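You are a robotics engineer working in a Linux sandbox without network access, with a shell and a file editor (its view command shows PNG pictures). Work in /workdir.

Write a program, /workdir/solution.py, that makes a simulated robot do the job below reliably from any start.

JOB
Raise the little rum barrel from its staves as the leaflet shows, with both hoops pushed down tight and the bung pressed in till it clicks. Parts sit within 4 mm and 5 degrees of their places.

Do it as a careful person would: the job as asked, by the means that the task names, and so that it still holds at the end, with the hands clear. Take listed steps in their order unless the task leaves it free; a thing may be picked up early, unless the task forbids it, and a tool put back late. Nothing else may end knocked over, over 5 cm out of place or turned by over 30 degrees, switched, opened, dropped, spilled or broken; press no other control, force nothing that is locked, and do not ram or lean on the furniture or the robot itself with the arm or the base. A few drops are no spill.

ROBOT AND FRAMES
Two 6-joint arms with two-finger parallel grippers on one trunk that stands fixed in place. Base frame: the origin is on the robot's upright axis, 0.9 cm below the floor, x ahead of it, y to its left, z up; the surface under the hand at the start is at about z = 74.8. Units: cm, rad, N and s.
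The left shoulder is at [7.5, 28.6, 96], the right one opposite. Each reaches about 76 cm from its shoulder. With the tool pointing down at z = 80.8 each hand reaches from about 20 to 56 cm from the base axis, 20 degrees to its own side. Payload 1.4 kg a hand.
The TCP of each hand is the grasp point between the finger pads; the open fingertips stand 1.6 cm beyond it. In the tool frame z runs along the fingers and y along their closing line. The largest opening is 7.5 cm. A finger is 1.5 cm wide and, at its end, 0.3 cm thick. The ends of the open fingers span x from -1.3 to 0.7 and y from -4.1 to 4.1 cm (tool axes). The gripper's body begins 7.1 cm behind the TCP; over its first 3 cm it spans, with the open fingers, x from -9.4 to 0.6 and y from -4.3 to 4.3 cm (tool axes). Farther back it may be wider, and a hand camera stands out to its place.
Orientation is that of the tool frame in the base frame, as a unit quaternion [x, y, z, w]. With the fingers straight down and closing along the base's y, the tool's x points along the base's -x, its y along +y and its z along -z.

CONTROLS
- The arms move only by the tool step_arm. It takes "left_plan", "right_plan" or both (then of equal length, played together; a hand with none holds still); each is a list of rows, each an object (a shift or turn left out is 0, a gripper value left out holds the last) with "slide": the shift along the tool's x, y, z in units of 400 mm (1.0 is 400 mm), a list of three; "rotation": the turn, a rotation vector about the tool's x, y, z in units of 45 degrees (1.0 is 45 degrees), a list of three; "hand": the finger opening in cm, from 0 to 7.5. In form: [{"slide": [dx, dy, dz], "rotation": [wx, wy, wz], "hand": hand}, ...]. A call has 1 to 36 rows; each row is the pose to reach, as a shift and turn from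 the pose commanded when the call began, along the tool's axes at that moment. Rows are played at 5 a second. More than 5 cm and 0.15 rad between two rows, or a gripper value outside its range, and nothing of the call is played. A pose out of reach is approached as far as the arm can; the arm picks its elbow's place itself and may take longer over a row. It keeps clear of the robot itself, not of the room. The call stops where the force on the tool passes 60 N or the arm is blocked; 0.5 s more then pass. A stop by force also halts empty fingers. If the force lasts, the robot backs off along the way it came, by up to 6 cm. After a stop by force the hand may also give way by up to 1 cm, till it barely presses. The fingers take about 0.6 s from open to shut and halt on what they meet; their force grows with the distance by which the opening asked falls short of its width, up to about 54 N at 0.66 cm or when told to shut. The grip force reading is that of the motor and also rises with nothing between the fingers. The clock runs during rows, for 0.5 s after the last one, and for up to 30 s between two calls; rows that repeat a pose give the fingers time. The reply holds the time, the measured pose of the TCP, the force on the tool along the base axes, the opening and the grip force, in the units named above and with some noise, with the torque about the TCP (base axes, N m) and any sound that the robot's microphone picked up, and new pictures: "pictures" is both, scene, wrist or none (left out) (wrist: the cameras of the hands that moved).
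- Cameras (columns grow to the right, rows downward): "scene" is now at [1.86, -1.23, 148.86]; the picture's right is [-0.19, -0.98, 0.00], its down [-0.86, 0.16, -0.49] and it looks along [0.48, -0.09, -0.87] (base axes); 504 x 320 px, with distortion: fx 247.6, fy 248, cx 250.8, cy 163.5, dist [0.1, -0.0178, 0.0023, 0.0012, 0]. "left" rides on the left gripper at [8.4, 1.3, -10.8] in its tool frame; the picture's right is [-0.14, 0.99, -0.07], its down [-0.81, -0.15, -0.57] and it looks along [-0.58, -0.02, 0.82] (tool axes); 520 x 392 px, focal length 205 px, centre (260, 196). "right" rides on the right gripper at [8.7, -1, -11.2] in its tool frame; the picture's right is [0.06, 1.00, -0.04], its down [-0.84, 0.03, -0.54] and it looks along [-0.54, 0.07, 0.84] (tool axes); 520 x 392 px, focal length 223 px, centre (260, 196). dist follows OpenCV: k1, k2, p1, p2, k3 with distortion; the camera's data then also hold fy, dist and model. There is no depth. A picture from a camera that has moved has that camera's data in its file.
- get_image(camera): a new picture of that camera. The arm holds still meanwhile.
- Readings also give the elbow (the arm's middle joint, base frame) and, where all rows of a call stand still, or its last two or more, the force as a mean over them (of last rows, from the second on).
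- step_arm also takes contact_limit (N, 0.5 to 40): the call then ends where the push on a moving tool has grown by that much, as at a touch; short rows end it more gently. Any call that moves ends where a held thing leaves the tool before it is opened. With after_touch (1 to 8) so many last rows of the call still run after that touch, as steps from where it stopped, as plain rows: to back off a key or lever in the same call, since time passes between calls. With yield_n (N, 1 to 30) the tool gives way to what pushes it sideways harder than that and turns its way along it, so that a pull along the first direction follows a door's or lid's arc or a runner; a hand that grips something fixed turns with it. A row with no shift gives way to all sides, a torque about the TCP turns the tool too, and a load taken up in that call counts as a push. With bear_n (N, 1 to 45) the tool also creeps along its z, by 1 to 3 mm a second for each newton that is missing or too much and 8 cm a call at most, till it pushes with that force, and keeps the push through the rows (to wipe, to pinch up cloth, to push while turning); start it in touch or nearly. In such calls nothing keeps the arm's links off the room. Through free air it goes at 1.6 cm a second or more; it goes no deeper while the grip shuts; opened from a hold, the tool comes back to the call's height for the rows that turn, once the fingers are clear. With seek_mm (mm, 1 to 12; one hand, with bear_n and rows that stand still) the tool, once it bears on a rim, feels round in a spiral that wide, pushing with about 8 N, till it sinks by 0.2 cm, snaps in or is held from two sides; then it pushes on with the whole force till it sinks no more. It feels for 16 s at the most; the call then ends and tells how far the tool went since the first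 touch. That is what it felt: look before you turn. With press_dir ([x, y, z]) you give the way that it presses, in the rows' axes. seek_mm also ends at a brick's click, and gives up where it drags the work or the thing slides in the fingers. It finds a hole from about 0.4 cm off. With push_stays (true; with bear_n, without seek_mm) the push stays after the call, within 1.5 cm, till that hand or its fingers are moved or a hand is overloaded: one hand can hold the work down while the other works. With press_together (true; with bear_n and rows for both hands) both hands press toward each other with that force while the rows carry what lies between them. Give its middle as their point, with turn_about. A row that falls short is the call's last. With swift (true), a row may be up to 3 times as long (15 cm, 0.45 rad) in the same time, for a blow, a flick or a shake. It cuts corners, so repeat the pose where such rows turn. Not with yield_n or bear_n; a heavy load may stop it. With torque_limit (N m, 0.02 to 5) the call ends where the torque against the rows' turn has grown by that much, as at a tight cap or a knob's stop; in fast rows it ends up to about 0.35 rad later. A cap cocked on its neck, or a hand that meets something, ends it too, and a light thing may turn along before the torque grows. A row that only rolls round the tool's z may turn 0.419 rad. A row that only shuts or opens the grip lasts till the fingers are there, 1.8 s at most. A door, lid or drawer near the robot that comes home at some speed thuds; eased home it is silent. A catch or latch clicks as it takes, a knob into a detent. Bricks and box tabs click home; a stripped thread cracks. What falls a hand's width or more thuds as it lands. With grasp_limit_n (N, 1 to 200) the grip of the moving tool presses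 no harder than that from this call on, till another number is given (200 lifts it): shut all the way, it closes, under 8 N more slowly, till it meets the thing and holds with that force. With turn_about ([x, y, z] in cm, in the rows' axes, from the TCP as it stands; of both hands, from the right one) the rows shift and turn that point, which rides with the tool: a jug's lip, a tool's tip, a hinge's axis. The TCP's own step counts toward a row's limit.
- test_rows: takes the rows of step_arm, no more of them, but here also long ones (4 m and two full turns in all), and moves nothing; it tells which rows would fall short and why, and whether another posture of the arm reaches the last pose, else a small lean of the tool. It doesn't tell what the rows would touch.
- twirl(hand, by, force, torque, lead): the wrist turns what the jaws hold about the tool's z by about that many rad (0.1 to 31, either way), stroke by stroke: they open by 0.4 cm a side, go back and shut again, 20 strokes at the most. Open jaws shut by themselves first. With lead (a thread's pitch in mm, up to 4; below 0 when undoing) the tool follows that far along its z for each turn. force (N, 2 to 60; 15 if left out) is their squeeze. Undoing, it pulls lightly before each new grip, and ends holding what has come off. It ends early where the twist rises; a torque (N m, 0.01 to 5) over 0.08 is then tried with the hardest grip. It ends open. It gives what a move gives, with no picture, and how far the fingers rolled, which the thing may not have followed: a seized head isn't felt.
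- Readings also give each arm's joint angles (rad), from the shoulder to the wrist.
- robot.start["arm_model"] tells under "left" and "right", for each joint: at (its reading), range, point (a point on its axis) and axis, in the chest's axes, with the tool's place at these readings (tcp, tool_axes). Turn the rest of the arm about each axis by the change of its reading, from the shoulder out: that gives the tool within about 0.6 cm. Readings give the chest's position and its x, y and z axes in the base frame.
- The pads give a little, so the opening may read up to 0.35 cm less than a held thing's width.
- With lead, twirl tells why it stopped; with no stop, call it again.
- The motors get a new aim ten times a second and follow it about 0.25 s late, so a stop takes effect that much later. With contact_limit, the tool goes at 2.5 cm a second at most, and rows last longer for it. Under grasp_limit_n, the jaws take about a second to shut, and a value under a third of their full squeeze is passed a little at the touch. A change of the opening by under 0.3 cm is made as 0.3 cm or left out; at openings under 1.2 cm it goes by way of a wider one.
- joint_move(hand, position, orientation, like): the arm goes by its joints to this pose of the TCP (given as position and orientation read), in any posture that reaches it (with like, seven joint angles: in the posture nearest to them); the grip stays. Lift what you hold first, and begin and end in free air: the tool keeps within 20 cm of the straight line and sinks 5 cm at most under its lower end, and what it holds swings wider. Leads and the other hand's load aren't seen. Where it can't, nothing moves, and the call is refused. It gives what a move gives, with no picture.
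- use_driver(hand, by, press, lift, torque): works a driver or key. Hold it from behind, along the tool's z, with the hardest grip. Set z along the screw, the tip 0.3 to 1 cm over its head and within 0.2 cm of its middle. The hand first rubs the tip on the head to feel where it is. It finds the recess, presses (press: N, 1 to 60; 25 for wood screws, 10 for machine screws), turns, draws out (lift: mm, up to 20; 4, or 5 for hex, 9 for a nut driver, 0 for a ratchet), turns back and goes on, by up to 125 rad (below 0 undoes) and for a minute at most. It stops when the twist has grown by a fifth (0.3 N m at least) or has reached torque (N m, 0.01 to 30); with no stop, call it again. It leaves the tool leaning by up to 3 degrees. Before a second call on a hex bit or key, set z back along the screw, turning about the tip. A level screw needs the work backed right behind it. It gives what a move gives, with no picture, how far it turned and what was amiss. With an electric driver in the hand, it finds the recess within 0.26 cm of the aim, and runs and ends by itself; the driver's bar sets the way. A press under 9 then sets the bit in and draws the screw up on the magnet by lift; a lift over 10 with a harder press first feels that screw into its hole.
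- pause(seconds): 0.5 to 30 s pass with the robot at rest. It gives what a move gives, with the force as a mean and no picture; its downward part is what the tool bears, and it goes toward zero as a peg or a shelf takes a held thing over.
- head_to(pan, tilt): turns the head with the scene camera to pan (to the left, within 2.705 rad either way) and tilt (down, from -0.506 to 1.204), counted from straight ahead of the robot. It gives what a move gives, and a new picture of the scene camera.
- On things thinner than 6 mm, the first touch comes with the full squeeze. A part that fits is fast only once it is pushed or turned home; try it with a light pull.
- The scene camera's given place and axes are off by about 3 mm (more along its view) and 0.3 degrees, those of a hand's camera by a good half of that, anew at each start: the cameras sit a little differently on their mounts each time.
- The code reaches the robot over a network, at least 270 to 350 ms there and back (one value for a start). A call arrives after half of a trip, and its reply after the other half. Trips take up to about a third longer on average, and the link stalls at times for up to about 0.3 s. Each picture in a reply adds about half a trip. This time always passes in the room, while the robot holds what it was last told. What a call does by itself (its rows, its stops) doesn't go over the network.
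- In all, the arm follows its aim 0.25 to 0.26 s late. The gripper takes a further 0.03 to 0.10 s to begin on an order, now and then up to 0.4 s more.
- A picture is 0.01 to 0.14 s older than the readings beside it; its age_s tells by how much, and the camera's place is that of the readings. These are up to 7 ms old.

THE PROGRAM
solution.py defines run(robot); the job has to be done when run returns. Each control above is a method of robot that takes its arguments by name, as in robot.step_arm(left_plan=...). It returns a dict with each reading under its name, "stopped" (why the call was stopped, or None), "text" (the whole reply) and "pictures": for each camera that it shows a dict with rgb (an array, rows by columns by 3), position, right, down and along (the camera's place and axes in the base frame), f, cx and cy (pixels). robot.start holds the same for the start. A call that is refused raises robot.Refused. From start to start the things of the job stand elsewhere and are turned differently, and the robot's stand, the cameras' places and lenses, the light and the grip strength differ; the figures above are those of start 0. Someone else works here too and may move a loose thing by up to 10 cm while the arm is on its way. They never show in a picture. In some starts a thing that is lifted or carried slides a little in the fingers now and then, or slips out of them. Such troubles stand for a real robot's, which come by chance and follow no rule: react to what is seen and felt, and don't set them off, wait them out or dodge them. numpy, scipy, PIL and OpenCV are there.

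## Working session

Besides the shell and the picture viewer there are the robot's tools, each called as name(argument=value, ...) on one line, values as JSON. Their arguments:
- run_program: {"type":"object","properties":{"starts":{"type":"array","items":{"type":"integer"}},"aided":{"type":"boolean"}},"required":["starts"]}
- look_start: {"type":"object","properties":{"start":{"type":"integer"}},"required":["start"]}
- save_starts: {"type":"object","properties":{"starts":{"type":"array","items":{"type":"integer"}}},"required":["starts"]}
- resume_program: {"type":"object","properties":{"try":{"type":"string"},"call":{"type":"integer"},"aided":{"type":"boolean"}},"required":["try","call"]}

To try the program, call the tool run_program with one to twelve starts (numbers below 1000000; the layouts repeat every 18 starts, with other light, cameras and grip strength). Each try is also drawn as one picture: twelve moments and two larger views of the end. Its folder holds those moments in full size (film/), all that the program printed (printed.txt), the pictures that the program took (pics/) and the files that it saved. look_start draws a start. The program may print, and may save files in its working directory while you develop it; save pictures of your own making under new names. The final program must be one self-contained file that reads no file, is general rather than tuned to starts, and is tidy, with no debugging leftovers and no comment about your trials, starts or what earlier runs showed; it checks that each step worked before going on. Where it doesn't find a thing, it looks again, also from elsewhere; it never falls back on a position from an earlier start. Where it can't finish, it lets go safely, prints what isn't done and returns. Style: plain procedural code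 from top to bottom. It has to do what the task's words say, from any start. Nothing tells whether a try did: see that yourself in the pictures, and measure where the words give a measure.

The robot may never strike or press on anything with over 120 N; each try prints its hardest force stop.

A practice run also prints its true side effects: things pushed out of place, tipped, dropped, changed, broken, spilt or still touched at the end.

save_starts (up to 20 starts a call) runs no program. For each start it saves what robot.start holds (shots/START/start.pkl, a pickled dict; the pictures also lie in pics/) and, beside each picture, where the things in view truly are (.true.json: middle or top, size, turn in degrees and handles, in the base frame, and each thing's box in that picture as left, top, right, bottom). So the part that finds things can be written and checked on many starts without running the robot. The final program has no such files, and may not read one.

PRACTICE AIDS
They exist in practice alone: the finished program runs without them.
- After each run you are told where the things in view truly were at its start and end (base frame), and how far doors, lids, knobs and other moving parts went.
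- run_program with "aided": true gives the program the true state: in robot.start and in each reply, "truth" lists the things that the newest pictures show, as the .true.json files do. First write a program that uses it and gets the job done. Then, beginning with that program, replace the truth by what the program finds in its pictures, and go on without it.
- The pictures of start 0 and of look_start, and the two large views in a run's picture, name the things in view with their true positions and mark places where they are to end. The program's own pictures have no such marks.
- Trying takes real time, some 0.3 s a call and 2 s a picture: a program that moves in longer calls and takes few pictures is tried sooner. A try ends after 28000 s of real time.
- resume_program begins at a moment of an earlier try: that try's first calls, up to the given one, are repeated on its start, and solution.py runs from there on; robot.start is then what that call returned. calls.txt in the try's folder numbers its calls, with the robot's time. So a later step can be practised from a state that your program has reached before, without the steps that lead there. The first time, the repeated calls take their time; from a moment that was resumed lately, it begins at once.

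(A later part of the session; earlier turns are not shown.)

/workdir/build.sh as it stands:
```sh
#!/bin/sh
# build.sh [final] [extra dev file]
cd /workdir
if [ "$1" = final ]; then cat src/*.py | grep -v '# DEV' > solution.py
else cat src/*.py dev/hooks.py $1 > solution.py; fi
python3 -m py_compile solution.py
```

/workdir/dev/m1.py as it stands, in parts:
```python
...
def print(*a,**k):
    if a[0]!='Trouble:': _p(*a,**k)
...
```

```bash
cd /workdir && ./build.sh final && wc solution.py && python -m pyflakes solution.py 2>&1 | head; awk 'length>140{c++} length>150{d++} END{print c,d}' solution.py; grep -nE "say\(|DEV|dev_|snap\(|dbg|traceback|open\(|pickle" solution.py; cat > dev/unused.py <<'E'
import ast,re,collections
s=open('/workdir/solution.py').read(); t=ast.parse(s)
loads=collections.Counter(n.id for n in ast.walk(t) if isinstance(n,ast.Name) and isinstance(n.ctx,ast.Load))
for n in t.body:
    names=[n.name] if isinstance(n,ast.FunctionDef) else [x.id for x in ast.walk(n) if isinstance(x,ast.Name) and isinstance(x.ctx,ast.Store)] if isinstance(n,ast.Assign) else [a.asname or a.name for a in n.names] if isinstance(n,(ast.Import,ast.ImportFrom)) else []
    for x in names:
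        if not loads[x]: print('unused global',x)
    if isinstance(n,ast.FunctionDef):
        L={x.id for x in ast.walk(n) if isinstance(x,ast.Name) and isinstance(x.ctx,ast.Load)}
        S={x.id for x in ast.walk(n) if isinstance(x,ast.Name) and isinstance(x.ctx,ast.Store)}|{a.arg for a in n.args.args}
        if S-L-{'_'}: print(n.name,'unused',S-L-{'_'})
import builtins
defined={x.id for x in ast.walk(t) if isinstance(x,ast.Name) and isinstance(x.ctx,ast.Store)}|{x.name for x in ast.walk(t) if isinstance(x,(ast.FunctionDef,ast.ExceptHandler))}|{x.arg for x in ast.walk(t) if isinstance(x,ast.arg)}|{a.asname or a.name for n in t.body if isinstance(n,(ast.Import,ast.ImportFrom)) for a in n.names}|set(dir(builtins))
print('undefined',set(loads)-defined)
keys=collections.Counter(re.findall(r'"([a-z ]+)"',s)); print('once',[k for k,v in keys.items() if v==1 and len(k)<14])
E
python dev/unused.py; cat src/1_geometry.py src/3_calibration.py | grep -v "# DEV"
```

```text
  2561  18137 137802 solution.py
python3.13: No module named pyflakes
14 3
unused global dijkstra
unused global STAVE_LEDGE
unused global STAVE_STEP
first_clear unused {'w'}
shove unused {'cost'}
undefined set()
once ['ij', 'down', 'along', 'position', 'cx', 'cy', 'spots', 'rotation', 'meant', 'nearest']
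"""Raises the table barrel: foot, tap stave, oak staves, wide hoop, head, small hoop, bung.

Lengths are in cm and angles in rad. A pose is a 4x4 matrix in the base frame.
"""
import os
import re

os.environ.setdefault("OPENBLAS_NUM_THREADS", "1")

import cv2
import numpy as np
from scipy.sparse.csgraph import dijkstra
from scipy.ndimage import gaussian_filter, minimum_filter1d
from scipy.spatial import cKDTree
from scipy.spatial.distance import cdist
from scipy.spatial.transform import Rotation

HANDS = ("left", "right")
OTHER = {"left": "right", "right": "left"}
SIDE = {"left": -1.0, "right": 1.0}
EX, EY, EZ = np.eye(3)
EIGHTH = np.pi / 4


# ---------------------------------------------------------------- poses

def pose(turn=np.eye(3), place=(0.0, 0.0, 0.0)):
    turn, place = np.asarray(turn), np.asarray(place)
    T = np.zeros(np.broadcast_shapes(turn.shape[:-2], place.shape[:-1]) + (4, 4))
    T[..., :3, :3] = turn
    T[..., :3, 3] = place
    T[..., 3, 3] = 1
    return T


def shift(x=0.0, y=0.0, z=0.0):
    return pose(place=np.stack(np.broadcast_arrays(x, y, z), -1))


def spin(axis, angle=1.0):
    vector = np.asarray(angle, float)[..., None] * axis
    return pose(Rotation.from_rotvec(vector.reshape(-1, 3)).as_matrix().reshape(vector.shape + (3,)))


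def inverse(T):
    turn = np.swapaxes(T[..., :3, :3], -1, -2)
    return pose(turn, -(turn @ T[..., :3, 3:])[..., 0])


def yaw_of(T):
    return np.arctan2(T[1, 0], T[0, 0])


def apply(T, points):
    return np.asarray(points) @ np.swapaxes(T[..., :3, :3], -1, -2) + (T[:3, 3] if T.ndim == 2 else T[..., None, :3, 3])


def difference(A, B):
    """The turn and the shift, along the base axes, that lead from pose B to pose A."""
    return np.r_[Rotation.from_matrix(A[:3, :3] @ B[:3, :3].T).as_rotvec(), A[:3, 3] - B[:3, 3]]


def nudged(T, change):
    return pose(cv2.Rodrigues(np.array(change[:3], float))[0] @ T[:3, :3], T[:3, 3] + change[3:])


def norm(vectors):
    return np.sqrt(np.einsum("...i,...i", vectors, vectors))


def unit(vectors):
    return vectors / np.maximum(norm(vectors), 1e-9)[..., None]


def dot(a, b):
    return np.einsum("...i,...i", a, b)


def grid(*values):
    return [axis.ravel() for axis in np.meshgrid(*values, indexing="ij")]


# ---------------------------------------------------------------- the arms' kinematics

JOINT_LOW = np.array([-1.3, -1.0, 0.45, -1.536, 0.2, -2.059])
JOINT_HIGH = np.array([1.9, 2.059, 2.8, 1.536, 2.94, 2.059])
UPPER_ARM, FOREARM, ELBOW_BEND, WRIST_LINK = 26.4, 25.224, 0.2402, 7.4
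TCP_FROM_WRIST = np.array([4.4, 0.0, 16.63])


def arm_root(hand):
    return np.array([6.0, -30.0 * SIDE[hand], 96.0])


def arm_frames(hand, q):
    """For joint angles (..., 6): the tool's pose, a point on each joint's axis, and these axes."""
    side = SIDE[hand]
    q = np.moveaxis(np.asarray(q, float), -1, 0)[..., None]
    out = np.cos(q[0]) * EX + side * np.sin(q[0]) * EY
    across = np.cos(q[0]) * EY - side * np.sin(q[0]) * EX

    def along(angle):
        return np.sin(angle) * out + np.cos(angle) * EZ

    root = arm_root(hand) + 0 * out
    shoulder = root + 2 * out
    elbow = shoulder + UPPER_ARM * along(q[1])
    knuckle = elbow + FOREARM * along(q[1] + q[2] - ELBOW_BEND)
    link, hinge = along(q[1] + q[2] + q[3]), along(q[1] + q[2] + q[3] + np.pi / 2)
    wrist = knuckle + WRIST_LINK * link
    z = np.sin(q[4]) * link + side * np.cos(q[4]) * across
    level = np.sin(q[4]) * across - side * np.cos(q[4]) * link
    x = np.cos(q[5]) * hinge + side * np.sin(q[5]) * level
    y = np.cos(q[5]) * level - side * np.sin(q[5]) * hinge
    turn = np.stack([x, y, z], -1)
    return (pose(turn, wrist + turn @ TCP_FROM_WRIST), np.stack([root, shoulder, elbow, knuckle, wrist, wrist], -2),
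            np.stack([side * EZ + 0 * out, across, across, across, side * hinge, side * z], -2))


def tool_pose(hand, q):
    return arm_frames(hand, q)[0]


def joints_for(hand, T):
    """Joint angles for tool poses. A pose out of reach gets angles outside the joints' ranges."""
    side = SIDE[hand]
    wrist = T[..., :3, 3] - T[..., :3, :3] @ TCP_FROM_WRIST - arm_root(hand)
    out = unit(wrist * [1, 1, 0])
    across = np.cross(EZ, out)
    x, z = T[..., :3, 0], T[..., :3, 2]
    pitch = np.arctan2(dot(z, out), z[..., 2]) % (2 * np.pi)
    far = dot(wrist, out) - 2 - WRIST_LINK * np.sin(pitch)
    high = wrist[..., 2] - WRIST_LINK * np.cos(pitch)
    stretch = (far ** 2 + high ** 2 - UPPER_ARM ** 2 - FOREARM ** 2) / (2 * UPPER_ARM * FOREARM)
    bend = np.arccos(np.clip(stretch, -1, 1))
    lift = np.arctan2(far, high) - np.arctan2(FOREARM * np.sin(bend), UPPER_ARM + FOREARM * np.cos(bend))
    hinge = np.cos(pitch)[..., None] * out - np.sin(pitch)[..., None] * EZ
    return np.stack([side * np.arctan2(out[..., 1], out[..., 0]), lift, bend + ELBOW_BEND,
                     pitch - lift - bend - ELBOW_BEND, np.arccos(np.clip(side * dot(z, across), -1, 1)),
                     side * np.arctan2(dot(x, np.cross(z, hinge)), dot(x, hinge))], -1)


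def joint_room(q):
    """How far the joints are from their stops. The last of the elbow's way counts less, as it adds little reach."""
    elbow = q[..., 2] - JOINT_LOW[2]
    return np.minimum(np.minimum(q - JOINT_LOW, JOINT_HIGH - q).min(-1), elbow * (0.25 + 0.6 * abs(elbow)))


def jacobian(hand, q, point):
    _, points, axes = arm_frames(hand, q)
    return np.r_[axes.T, np.cross(axes, point - points).T]


# ---------------------------------------------------------------- where the arms truly are

LAG = np.array([4, 12, 9, 8, 8, 6]) / 1000        # how far friction keeps each joint short of its command
STIFFNESS = np.array([8000, 8000, 8000, 1000, 1000, 1000])      # of the joints, in N cm per rad
PLAY = np.array([1.5, 2, 2, 3, 3, 3]) / 1000      # spread of each joint about the arm's error model
# The error model's terms, their usual values and their spread: per joint an offset, a gain, sag, backlash under
# gravity, backlash by the way it last moved and its play at this moment; then the turn and shift of the arm's root,
# and those of the camera on its bracket.
USUAL_ERRORS = np.ravel([[0, 7, 0, 0, 0, 0], [0, 4, 1, 2, 0, 0], [0, 3, 3, 12, 20, 0], [0, 0, 0, 2, 1, 0], [-2.7] + [-0.3] * 5,
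                         [0] * 6, [0, -16, 0, 0, 0, 0], [0] * 6]) / 1000
ERROR_SPREAD = np.r_[0.01, 0.01, 0.012, 0.05, 0.04, 0.05, [0.003] * 6, [0.005] * 6, [0.002] * 6, 0.001, [0.0005] * 5, PLAY,
                     0.006, 0.008, 0.002, [0.3] * 3, [0.004] * 3, [0.12] * 3]
PLAY_TERMS = np.arange(30, 36)
ARM_TERMS = {"left": np.arange(0, 48), "right": np.arange(48, 96)}      # places in the world's covariance
SIZE_TERM = 96
HAND_LENGTH = 23.5        # the readings make up for what the wrist's offset does over this length,
MOST_MADE_UP = 0.155      # as far as that takes no more than this of any joint
ROUGH_TABLE = 74.8
AREA = np.array([[8.0, -75.0], [88.0, 75.0]])     # where things are looked for


def read_pose(reply, hand):
    return pose(Rotation.from_quat(reply[hand + "_orientation"]).as_matrix(), reply[hand + "_position"])


def read_camera(picture):
    left, _, right = np.linalg.svd(np.c_[picture["right"], picture["down"], picture["along"]])
    return pose(left @ right, picture["position"])


def new_world(robot):
    """All that the program believes about the arms and the things, with one covariance over all of it."""
    things = [{"kind": kind, "T": None, "terms": SIZE_TERM + 1 + 6 * number + np.arange(6), "seat": None, "sought": 0,
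               "missed": [], "ends": 0, "tap": np.zeros(2)} for number, kind in enumerate(KINDS)]
    w = {"robot": robot, "things": things, "size": 1.0, "arms": {}, "grips": {}, "gathered": 0, "clicked": False, "dice": np.random.default_rng(0),
         "doubt": np.diag(np.r_[ERROR_SPREAD, ERROR_SPREAD, 0.008, np.ones(6 * len(things))] ** 2)}
    for hand in HANDS:
        T = read_pose(robot.start, hand)
        w["arms"][hand] = {"command": T, "adrift": True, "read": joints_for(hand, T), "way": np.zeros(6), "held": None,
                           "mount": inverse(T) @ read_camera(robot.start["pictures"][hand]),
                           "errors": USUAL_ERRORS.copy(), "push": np.zeros(3), "trim": np.zeros(3)}
    note_readings(w, robot.start)
    return w


def forget(w, terms, spread, kept=0.0):
    w["doubt"][terms] *= kept
    w["doubt"][:, terms] *= kept
    w["doubt"][terms, terms] += np.square(spread)


def note_readings(w, reply):
    w["clicked"] |= bool(re.search("heard.*(snap|click)", reply["text"]))
    for hand, arm in w["arms"].items():
        if hand + "_opening" in reply:
            q, arm["opening"] = joints_for(hand, read_pose(reply, hand)), max(reply[hand + "_opening"], 0.0)
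        elif hand in reply["pictures"]:
            q = joints_for(hand, read_camera(reply["pictures"][hand]) @ inverse(arm["mount"]))
        else:
            continue
        kept = np.exp(-norm(q - arm["read"]) / 0.5 - min(norm(q - arm["read"]) / 0.1, 0.15))
        forget(w, ARM_TERMS[hand][PLAY_TERMS], PLAY * np.sqrt(1.02 - kept ** 2), kept)
        arm["errors"][PLAY_TERMS] *= kept
        arm["way"] = np.clip(arm["way"] + (q - arm["read"]) / 0.003, -1, 1)
        arm["read"] = q
    carry_along(w)


def carry_along(w):
    for hand, arm in w["arms"].items():
        if arm["held"]:
            arm["held"]["T"] = tool(w, hand) @ arm["grip"]


def root_shift(w, hand):
    errors = w["arms"][hand]["errors"]
    return errors[-9:-6] + HAND_LENGTH * errors[3] * EX


def error_terms(w, hand, q, way):
    """The matrix that gives the joints' errors in this posture from the terms of the error model."""
    T, points, axes = arm_frames(hand, q)
    weights = [(1, 15.0, (points[1] + points[2]) / 2), (2, 10.0, (points[2] + points[3]) / 2),
               (3, 4.5, (points[3] + points[4]) / 2 - 2 * SIDE[hand] * axes[4]),
               (4, 4.0, points[4] + 2 * T[:3, 2]), (5, 6.0, apply(T, [-3.5, 0, -9]))]
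    torque = sum((np.arange(6) <= link) * dot(np.cross(centre - points, -weight * EZ), axes)
                 for link, weight, centre in weights) / 100
    rigid = np.linalg.inv(np.r_[axes.T, np.cross(axes, points[0] - points).T])
    rigid[:, 3:] /= max(1, abs(rigid[:, 3:] @ root_shift(w, hand)).max() / MOST_MADE_UP)
    return np.hstack([np.eye(6) + HAND_LENGTH * rigid * (np.arange(6) == 3), np.diag(q - [0.4, 0.4, 1.4, 1.0, 1.57, 0]),
                      np.diag(torque / [1, 6, 4, 1.5, 1.5, 1]), np.diag(np.tanh(torque / 0.05)), np.diag(way), np.eye(6),
                      rigid, np.zeros((6, 6))])


def joint_errors(w, hand, q, way=None):
    """What has to be added to the joint readings q."""
    arm = w["arms"][hand]
    return error_terms(w, hand, q, arm["way"] if way is None else way) @ arm["errors"]


def joints(w, hand):
    return w["arms"][hand]["read"] + joint_errors(w, hand, w["arms"][hand]["read"])


def tool(w, hand):
    return tool_pose(hand, joints(w, hand))


def mount(w, hand):
    return nudged(w["arms"][hand]["mount"], w["arms"][hand]["errors"][-6:])


def camera_slopes(w, view):
    """How a view's camera pose changes with the arm's error terms, and with its joints."""
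    hand = view["hand"]
    T = view["T"] @ inverse(mount(w, hand))
    by_joints = jacobian(hand, joints_for(hand, T), view["T"][:3, 3])
    by_errors = by_joints @ view["terms"]
    by_errors[:, -6:] = np.kron(np.eye(2), T[:3, :3])
    return by_errors, by_joints


def plan_view(view, image, height, cell):
    """The image as it would look from straight above if all that it shows lay at this height."""
    camera = np.array([[view["f"], 0, view["centre"][0]], [0, view["f"], view["centre"][1]], [0, 0, 1]])
    to_table = np.array([[0, cell, AREA[0, 0]], [cell, 0, AREA[0, 1]], [0, 0, height], [0, 0, 1]])
    warp = camera @ inverse(view["T"])[:3] @ to_table
    rows, columns = ((AREA[1] - AREA[0]) / cell).astype(int)
    plan = cv2.warpPerspective(image, warp, (columns, rows), flags=cv2.INTER_LINEAR | cv2.WARP_INVERSE_MAP)
    plan[warp[2, 0] * np.arange(columns) + warp[2, 1] * np.arange(rows)[:, None] + warp[2, 2] < 1] = 0
    return plan


def landmarks(view):
    """Distinct spots on and near the table: their rays, rough places and descriptions."""
    cell = 0.15
    light = tones(view["smooth"])[..., 0]
    light = plan_view(view, light, ROUGH_TABLE, cell)
    seen = plan_view(view, view["open"], ROUGH_TABLE, cell)
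    detail = seen * (light - cv2.blur(light * seen, (25, 25)) / (cv2.blur(seen * np.float32(1), (25, 25)) + 1e-3))
    detail /= np.sqrt(cv2.blur(detail ** 2, (25, 25)) + 0.03 ** 2)
    detail = np.clip(128 + 45 * detail, 0, 255).astype(np.uint8)
    sift = cv2.SIFT_create(contrastThreshold=0.03, enable_precise_upscale=True)
    keys = {key.pt: key for key in sift.detect(detail, cv2.erode(seen, np.ones((13, 13))))}.values()
    keys = [cv2.KeyPoint(*key.pt, max(key.size, 3.5), 0) for key in sorted(keys, key=lambda key: -key.response)[:900]]
    keys, marks = sift.compute(detail, keys)
    places = np.array([[AREA[0, 0] + cell * key.pt[1], AREA[0, 1] + cell * key.pt[0], ROUGH_TABLE] for key in keys])
    ahead = apply(inverse(view["T"]), places)
    return ahead / ahead[:, 2:], places, np.sqrt(marks / marks.sum(1, keepdims=True))


def matched_rays(views):
    """Spots that two views have in common: the two views' numbers and the ray in each."""
    spots, found = [landmarks(view) for view in views], []
    for i, (rays_i, places_i, marks_i) in enumerate(spots):
        for j, (rays_j, places_j, marks_j) in enumerate(spots[:i]):
            unlike = np.where(norm(places_i[:, None] - places_j) < 12, 2 - 2 * marks_i @ marks_j.T, 2)
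            best, two = unlike.argmin(1), np.partition(unlike, 1, 1)
            sure = (two[:, 0] < 0.65 * np.minimum(two[:, 1], 0.4)) & (unlike.argmin(0)[best] == np.arange(len(best)))
            found += [(i, j, rays_i[k], rays_j[best[k]]) for k in np.flatnonzero(sure)]
    return [np.array(column) for column in zip(*found)]


def ray_misfit(first, second, ray_a, ray_b):
    """For pairs of rays from cameras with these poses: by how many pixels they miss each other, and where."""
    a, b = (first[:, :3, :3] @ ray_a[..., None])[..., 0], (second[:, :3, :3] @ ray_b[..., None])[..., 0]
    base = second[:, :3, 3] - first[:, :3, 3]
    plane_a, plane_b, both = np.cross(base, a), np.cross(base, b), np.cross(a, b)
    miss = 210 * dot(a, plane_b) / np.sqrt(dot(plane_a, plane_a) + dot(plane_b, plane_b) + 2)
    return miss, first[:, :3, 3] + a * (dot(plane_b, both) / (dot(both, both) + 1e-9))[:, None]


def calibrate(w, views):
    """Finds both arms' errors, the views' true poses and the table's height from what the views have in common."""
    first, second, ray_a, ray_b = matched_rays(views)
    blue = [bluish(view) for view in views]
    count, terms = len(views), len(ERROR_SPREAD)
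    spread = np.r_[ERROR_SPREAD, ERROR_SPREAD, np.tile(PLAY, count), 100.0]
    spread[PLAY_TERMS] = spread[terms + PLAY_TERMS] = 1e-5
    state, rows = np.zeros(len(spread)), np.arange(len(first))
    for blur in (12, 12, 8, 5, 3, 2, 1.5, 1, 1, 0.7, 0.7, 0.5, 0.5, 0.5, 0.5, 0.5):
        chain = np.zeros((6 * count + 1, len(state)))
        chain[-1, -1] = 1
        for k, view in enumerate(views):
            hand, own = view["hand"], slice(2 * terms + 6 * k, 2 * terms + 6 * k + 6)
            shared = slice(HANDS.index(hand) * terms, (HANDS.index(hand) + 1) * terms)
            errors = w["arms"][hand]["errors"] = USUAL_ERRORS + state[shared]
            view["terms"] = error_terms(w, hand, view["read"], view["way"])
            view["T"] = tool_pose(hand, view["read"] + view["terms"] @ errors + state[own]) @ mount(w, hand)
            chain[6 * k:6 * k + 6, shared], chain[6 * k:6 * k + 6, own] = camera_slopes(w, view)
        cameras = np.array([view["T"] for view in views])
        miss, spot = ray_misfit(cameras[first], cameras[second], ray_a, ray_b)
        slope = np.zeros((2, len(rows), 6 * count + 1))
        slope[1, :, -1] = -1
        for axis, step in enumerate(1e-5 * np.eye(6)):
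            moved = np.array([nudged(camera, step) for camera in cameras])
            for which, pair in ((first, (moved[first], cameras[second])), (second, (cameras[first], moved[second]))):
                new_miss, new_spot = ray_misfit(*pair, ray_a, ray_b)
                slope[:, rows, 6 * which + axis] = 1e5 * np.array([new_miss - miss, new_spot[:, 2] - spot[:, 2]])
        weight = (blur / (blur ** 2 + miss ** 2)) ** 2
        wide = norm(cameras[first, :3, 3] - cameras[second, :3, 3]) > 10
        flat = wide & (abs(miss) < blur) & (abs(spot - [48, 0, 75]) < [28, 60, 4]).all(1)
        for k, view in enumerate(views):
            flat[first == k] &= sample(blue[k], pixels(view, ray_a[first == k])) > 0
        table = np.median(spot[flat, 2]) if flat.any() else np.nan
        rise = np.where(flat, spot[:, 2] - table, 0)
        level = flat * (blur <= 1) * (0.25 / (0.25 ** 2 + rise ** 2)) ** 2
        slope, weight = slope.reshape(2 * len(rows), -1), np.r_[weight, level]
        doubt = np.linalg.inv(chain.T @ (slope.T * weight @ slope) @ chain + np.diag(spread ** -2))
        state -= doubt @ (chain.T @ (slope.T @ (weight * np.r_[miss, rise])) + state / spread ** 2)
    w["doubt"][:SIZE_TERM, :SIZE_TERM] = 2 * doubt[:SIZE_TERM, :SIZE_TERM]
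    w["table"] = table
    return flat.sum() >= 10
```

```bash
cd /workdir && ls && wc -l src/* && cat build.sh && python dev/unused.py
```

```text
__pycache__
build.sh
dev
pics
runs
shots
solution.py
src
src_bak037
src_bak039
src_bak040
src_bak043
src_bak044
src_bak047
start0
tab.py
   151 src/1_geometry.py
   167 src/2_shapes.py
   215 src/3_calibration.py
    74 src/4_vision.py
   181 src/5_fitting.py
   349 src/6_finding.py
   288 src/7_moving.py
   592 src/8_taking.py
   587 src/9_job.py
  2604 total
#!/bin/sh
# build.sh [final] [extra dev file]
cd /workdir
if [ "$1" = final ]; then cat src/*.py | grep -v '# DEV' > solution.py
else cat src/*.py dev/hooks.py $1 > solution.py; fi
python3 -m py_compile solution.py
unused global dijkstra
unused global STAVE_LEDGE
unused global STAVE_STEP
first_clear unused {'w'}
shove unused {'cost'}
undefined set()
once ['ij', 'down', 'along', 'position', 'cx', 'cy', 'spots', 'rotation', 'meant', 'nearest']
```

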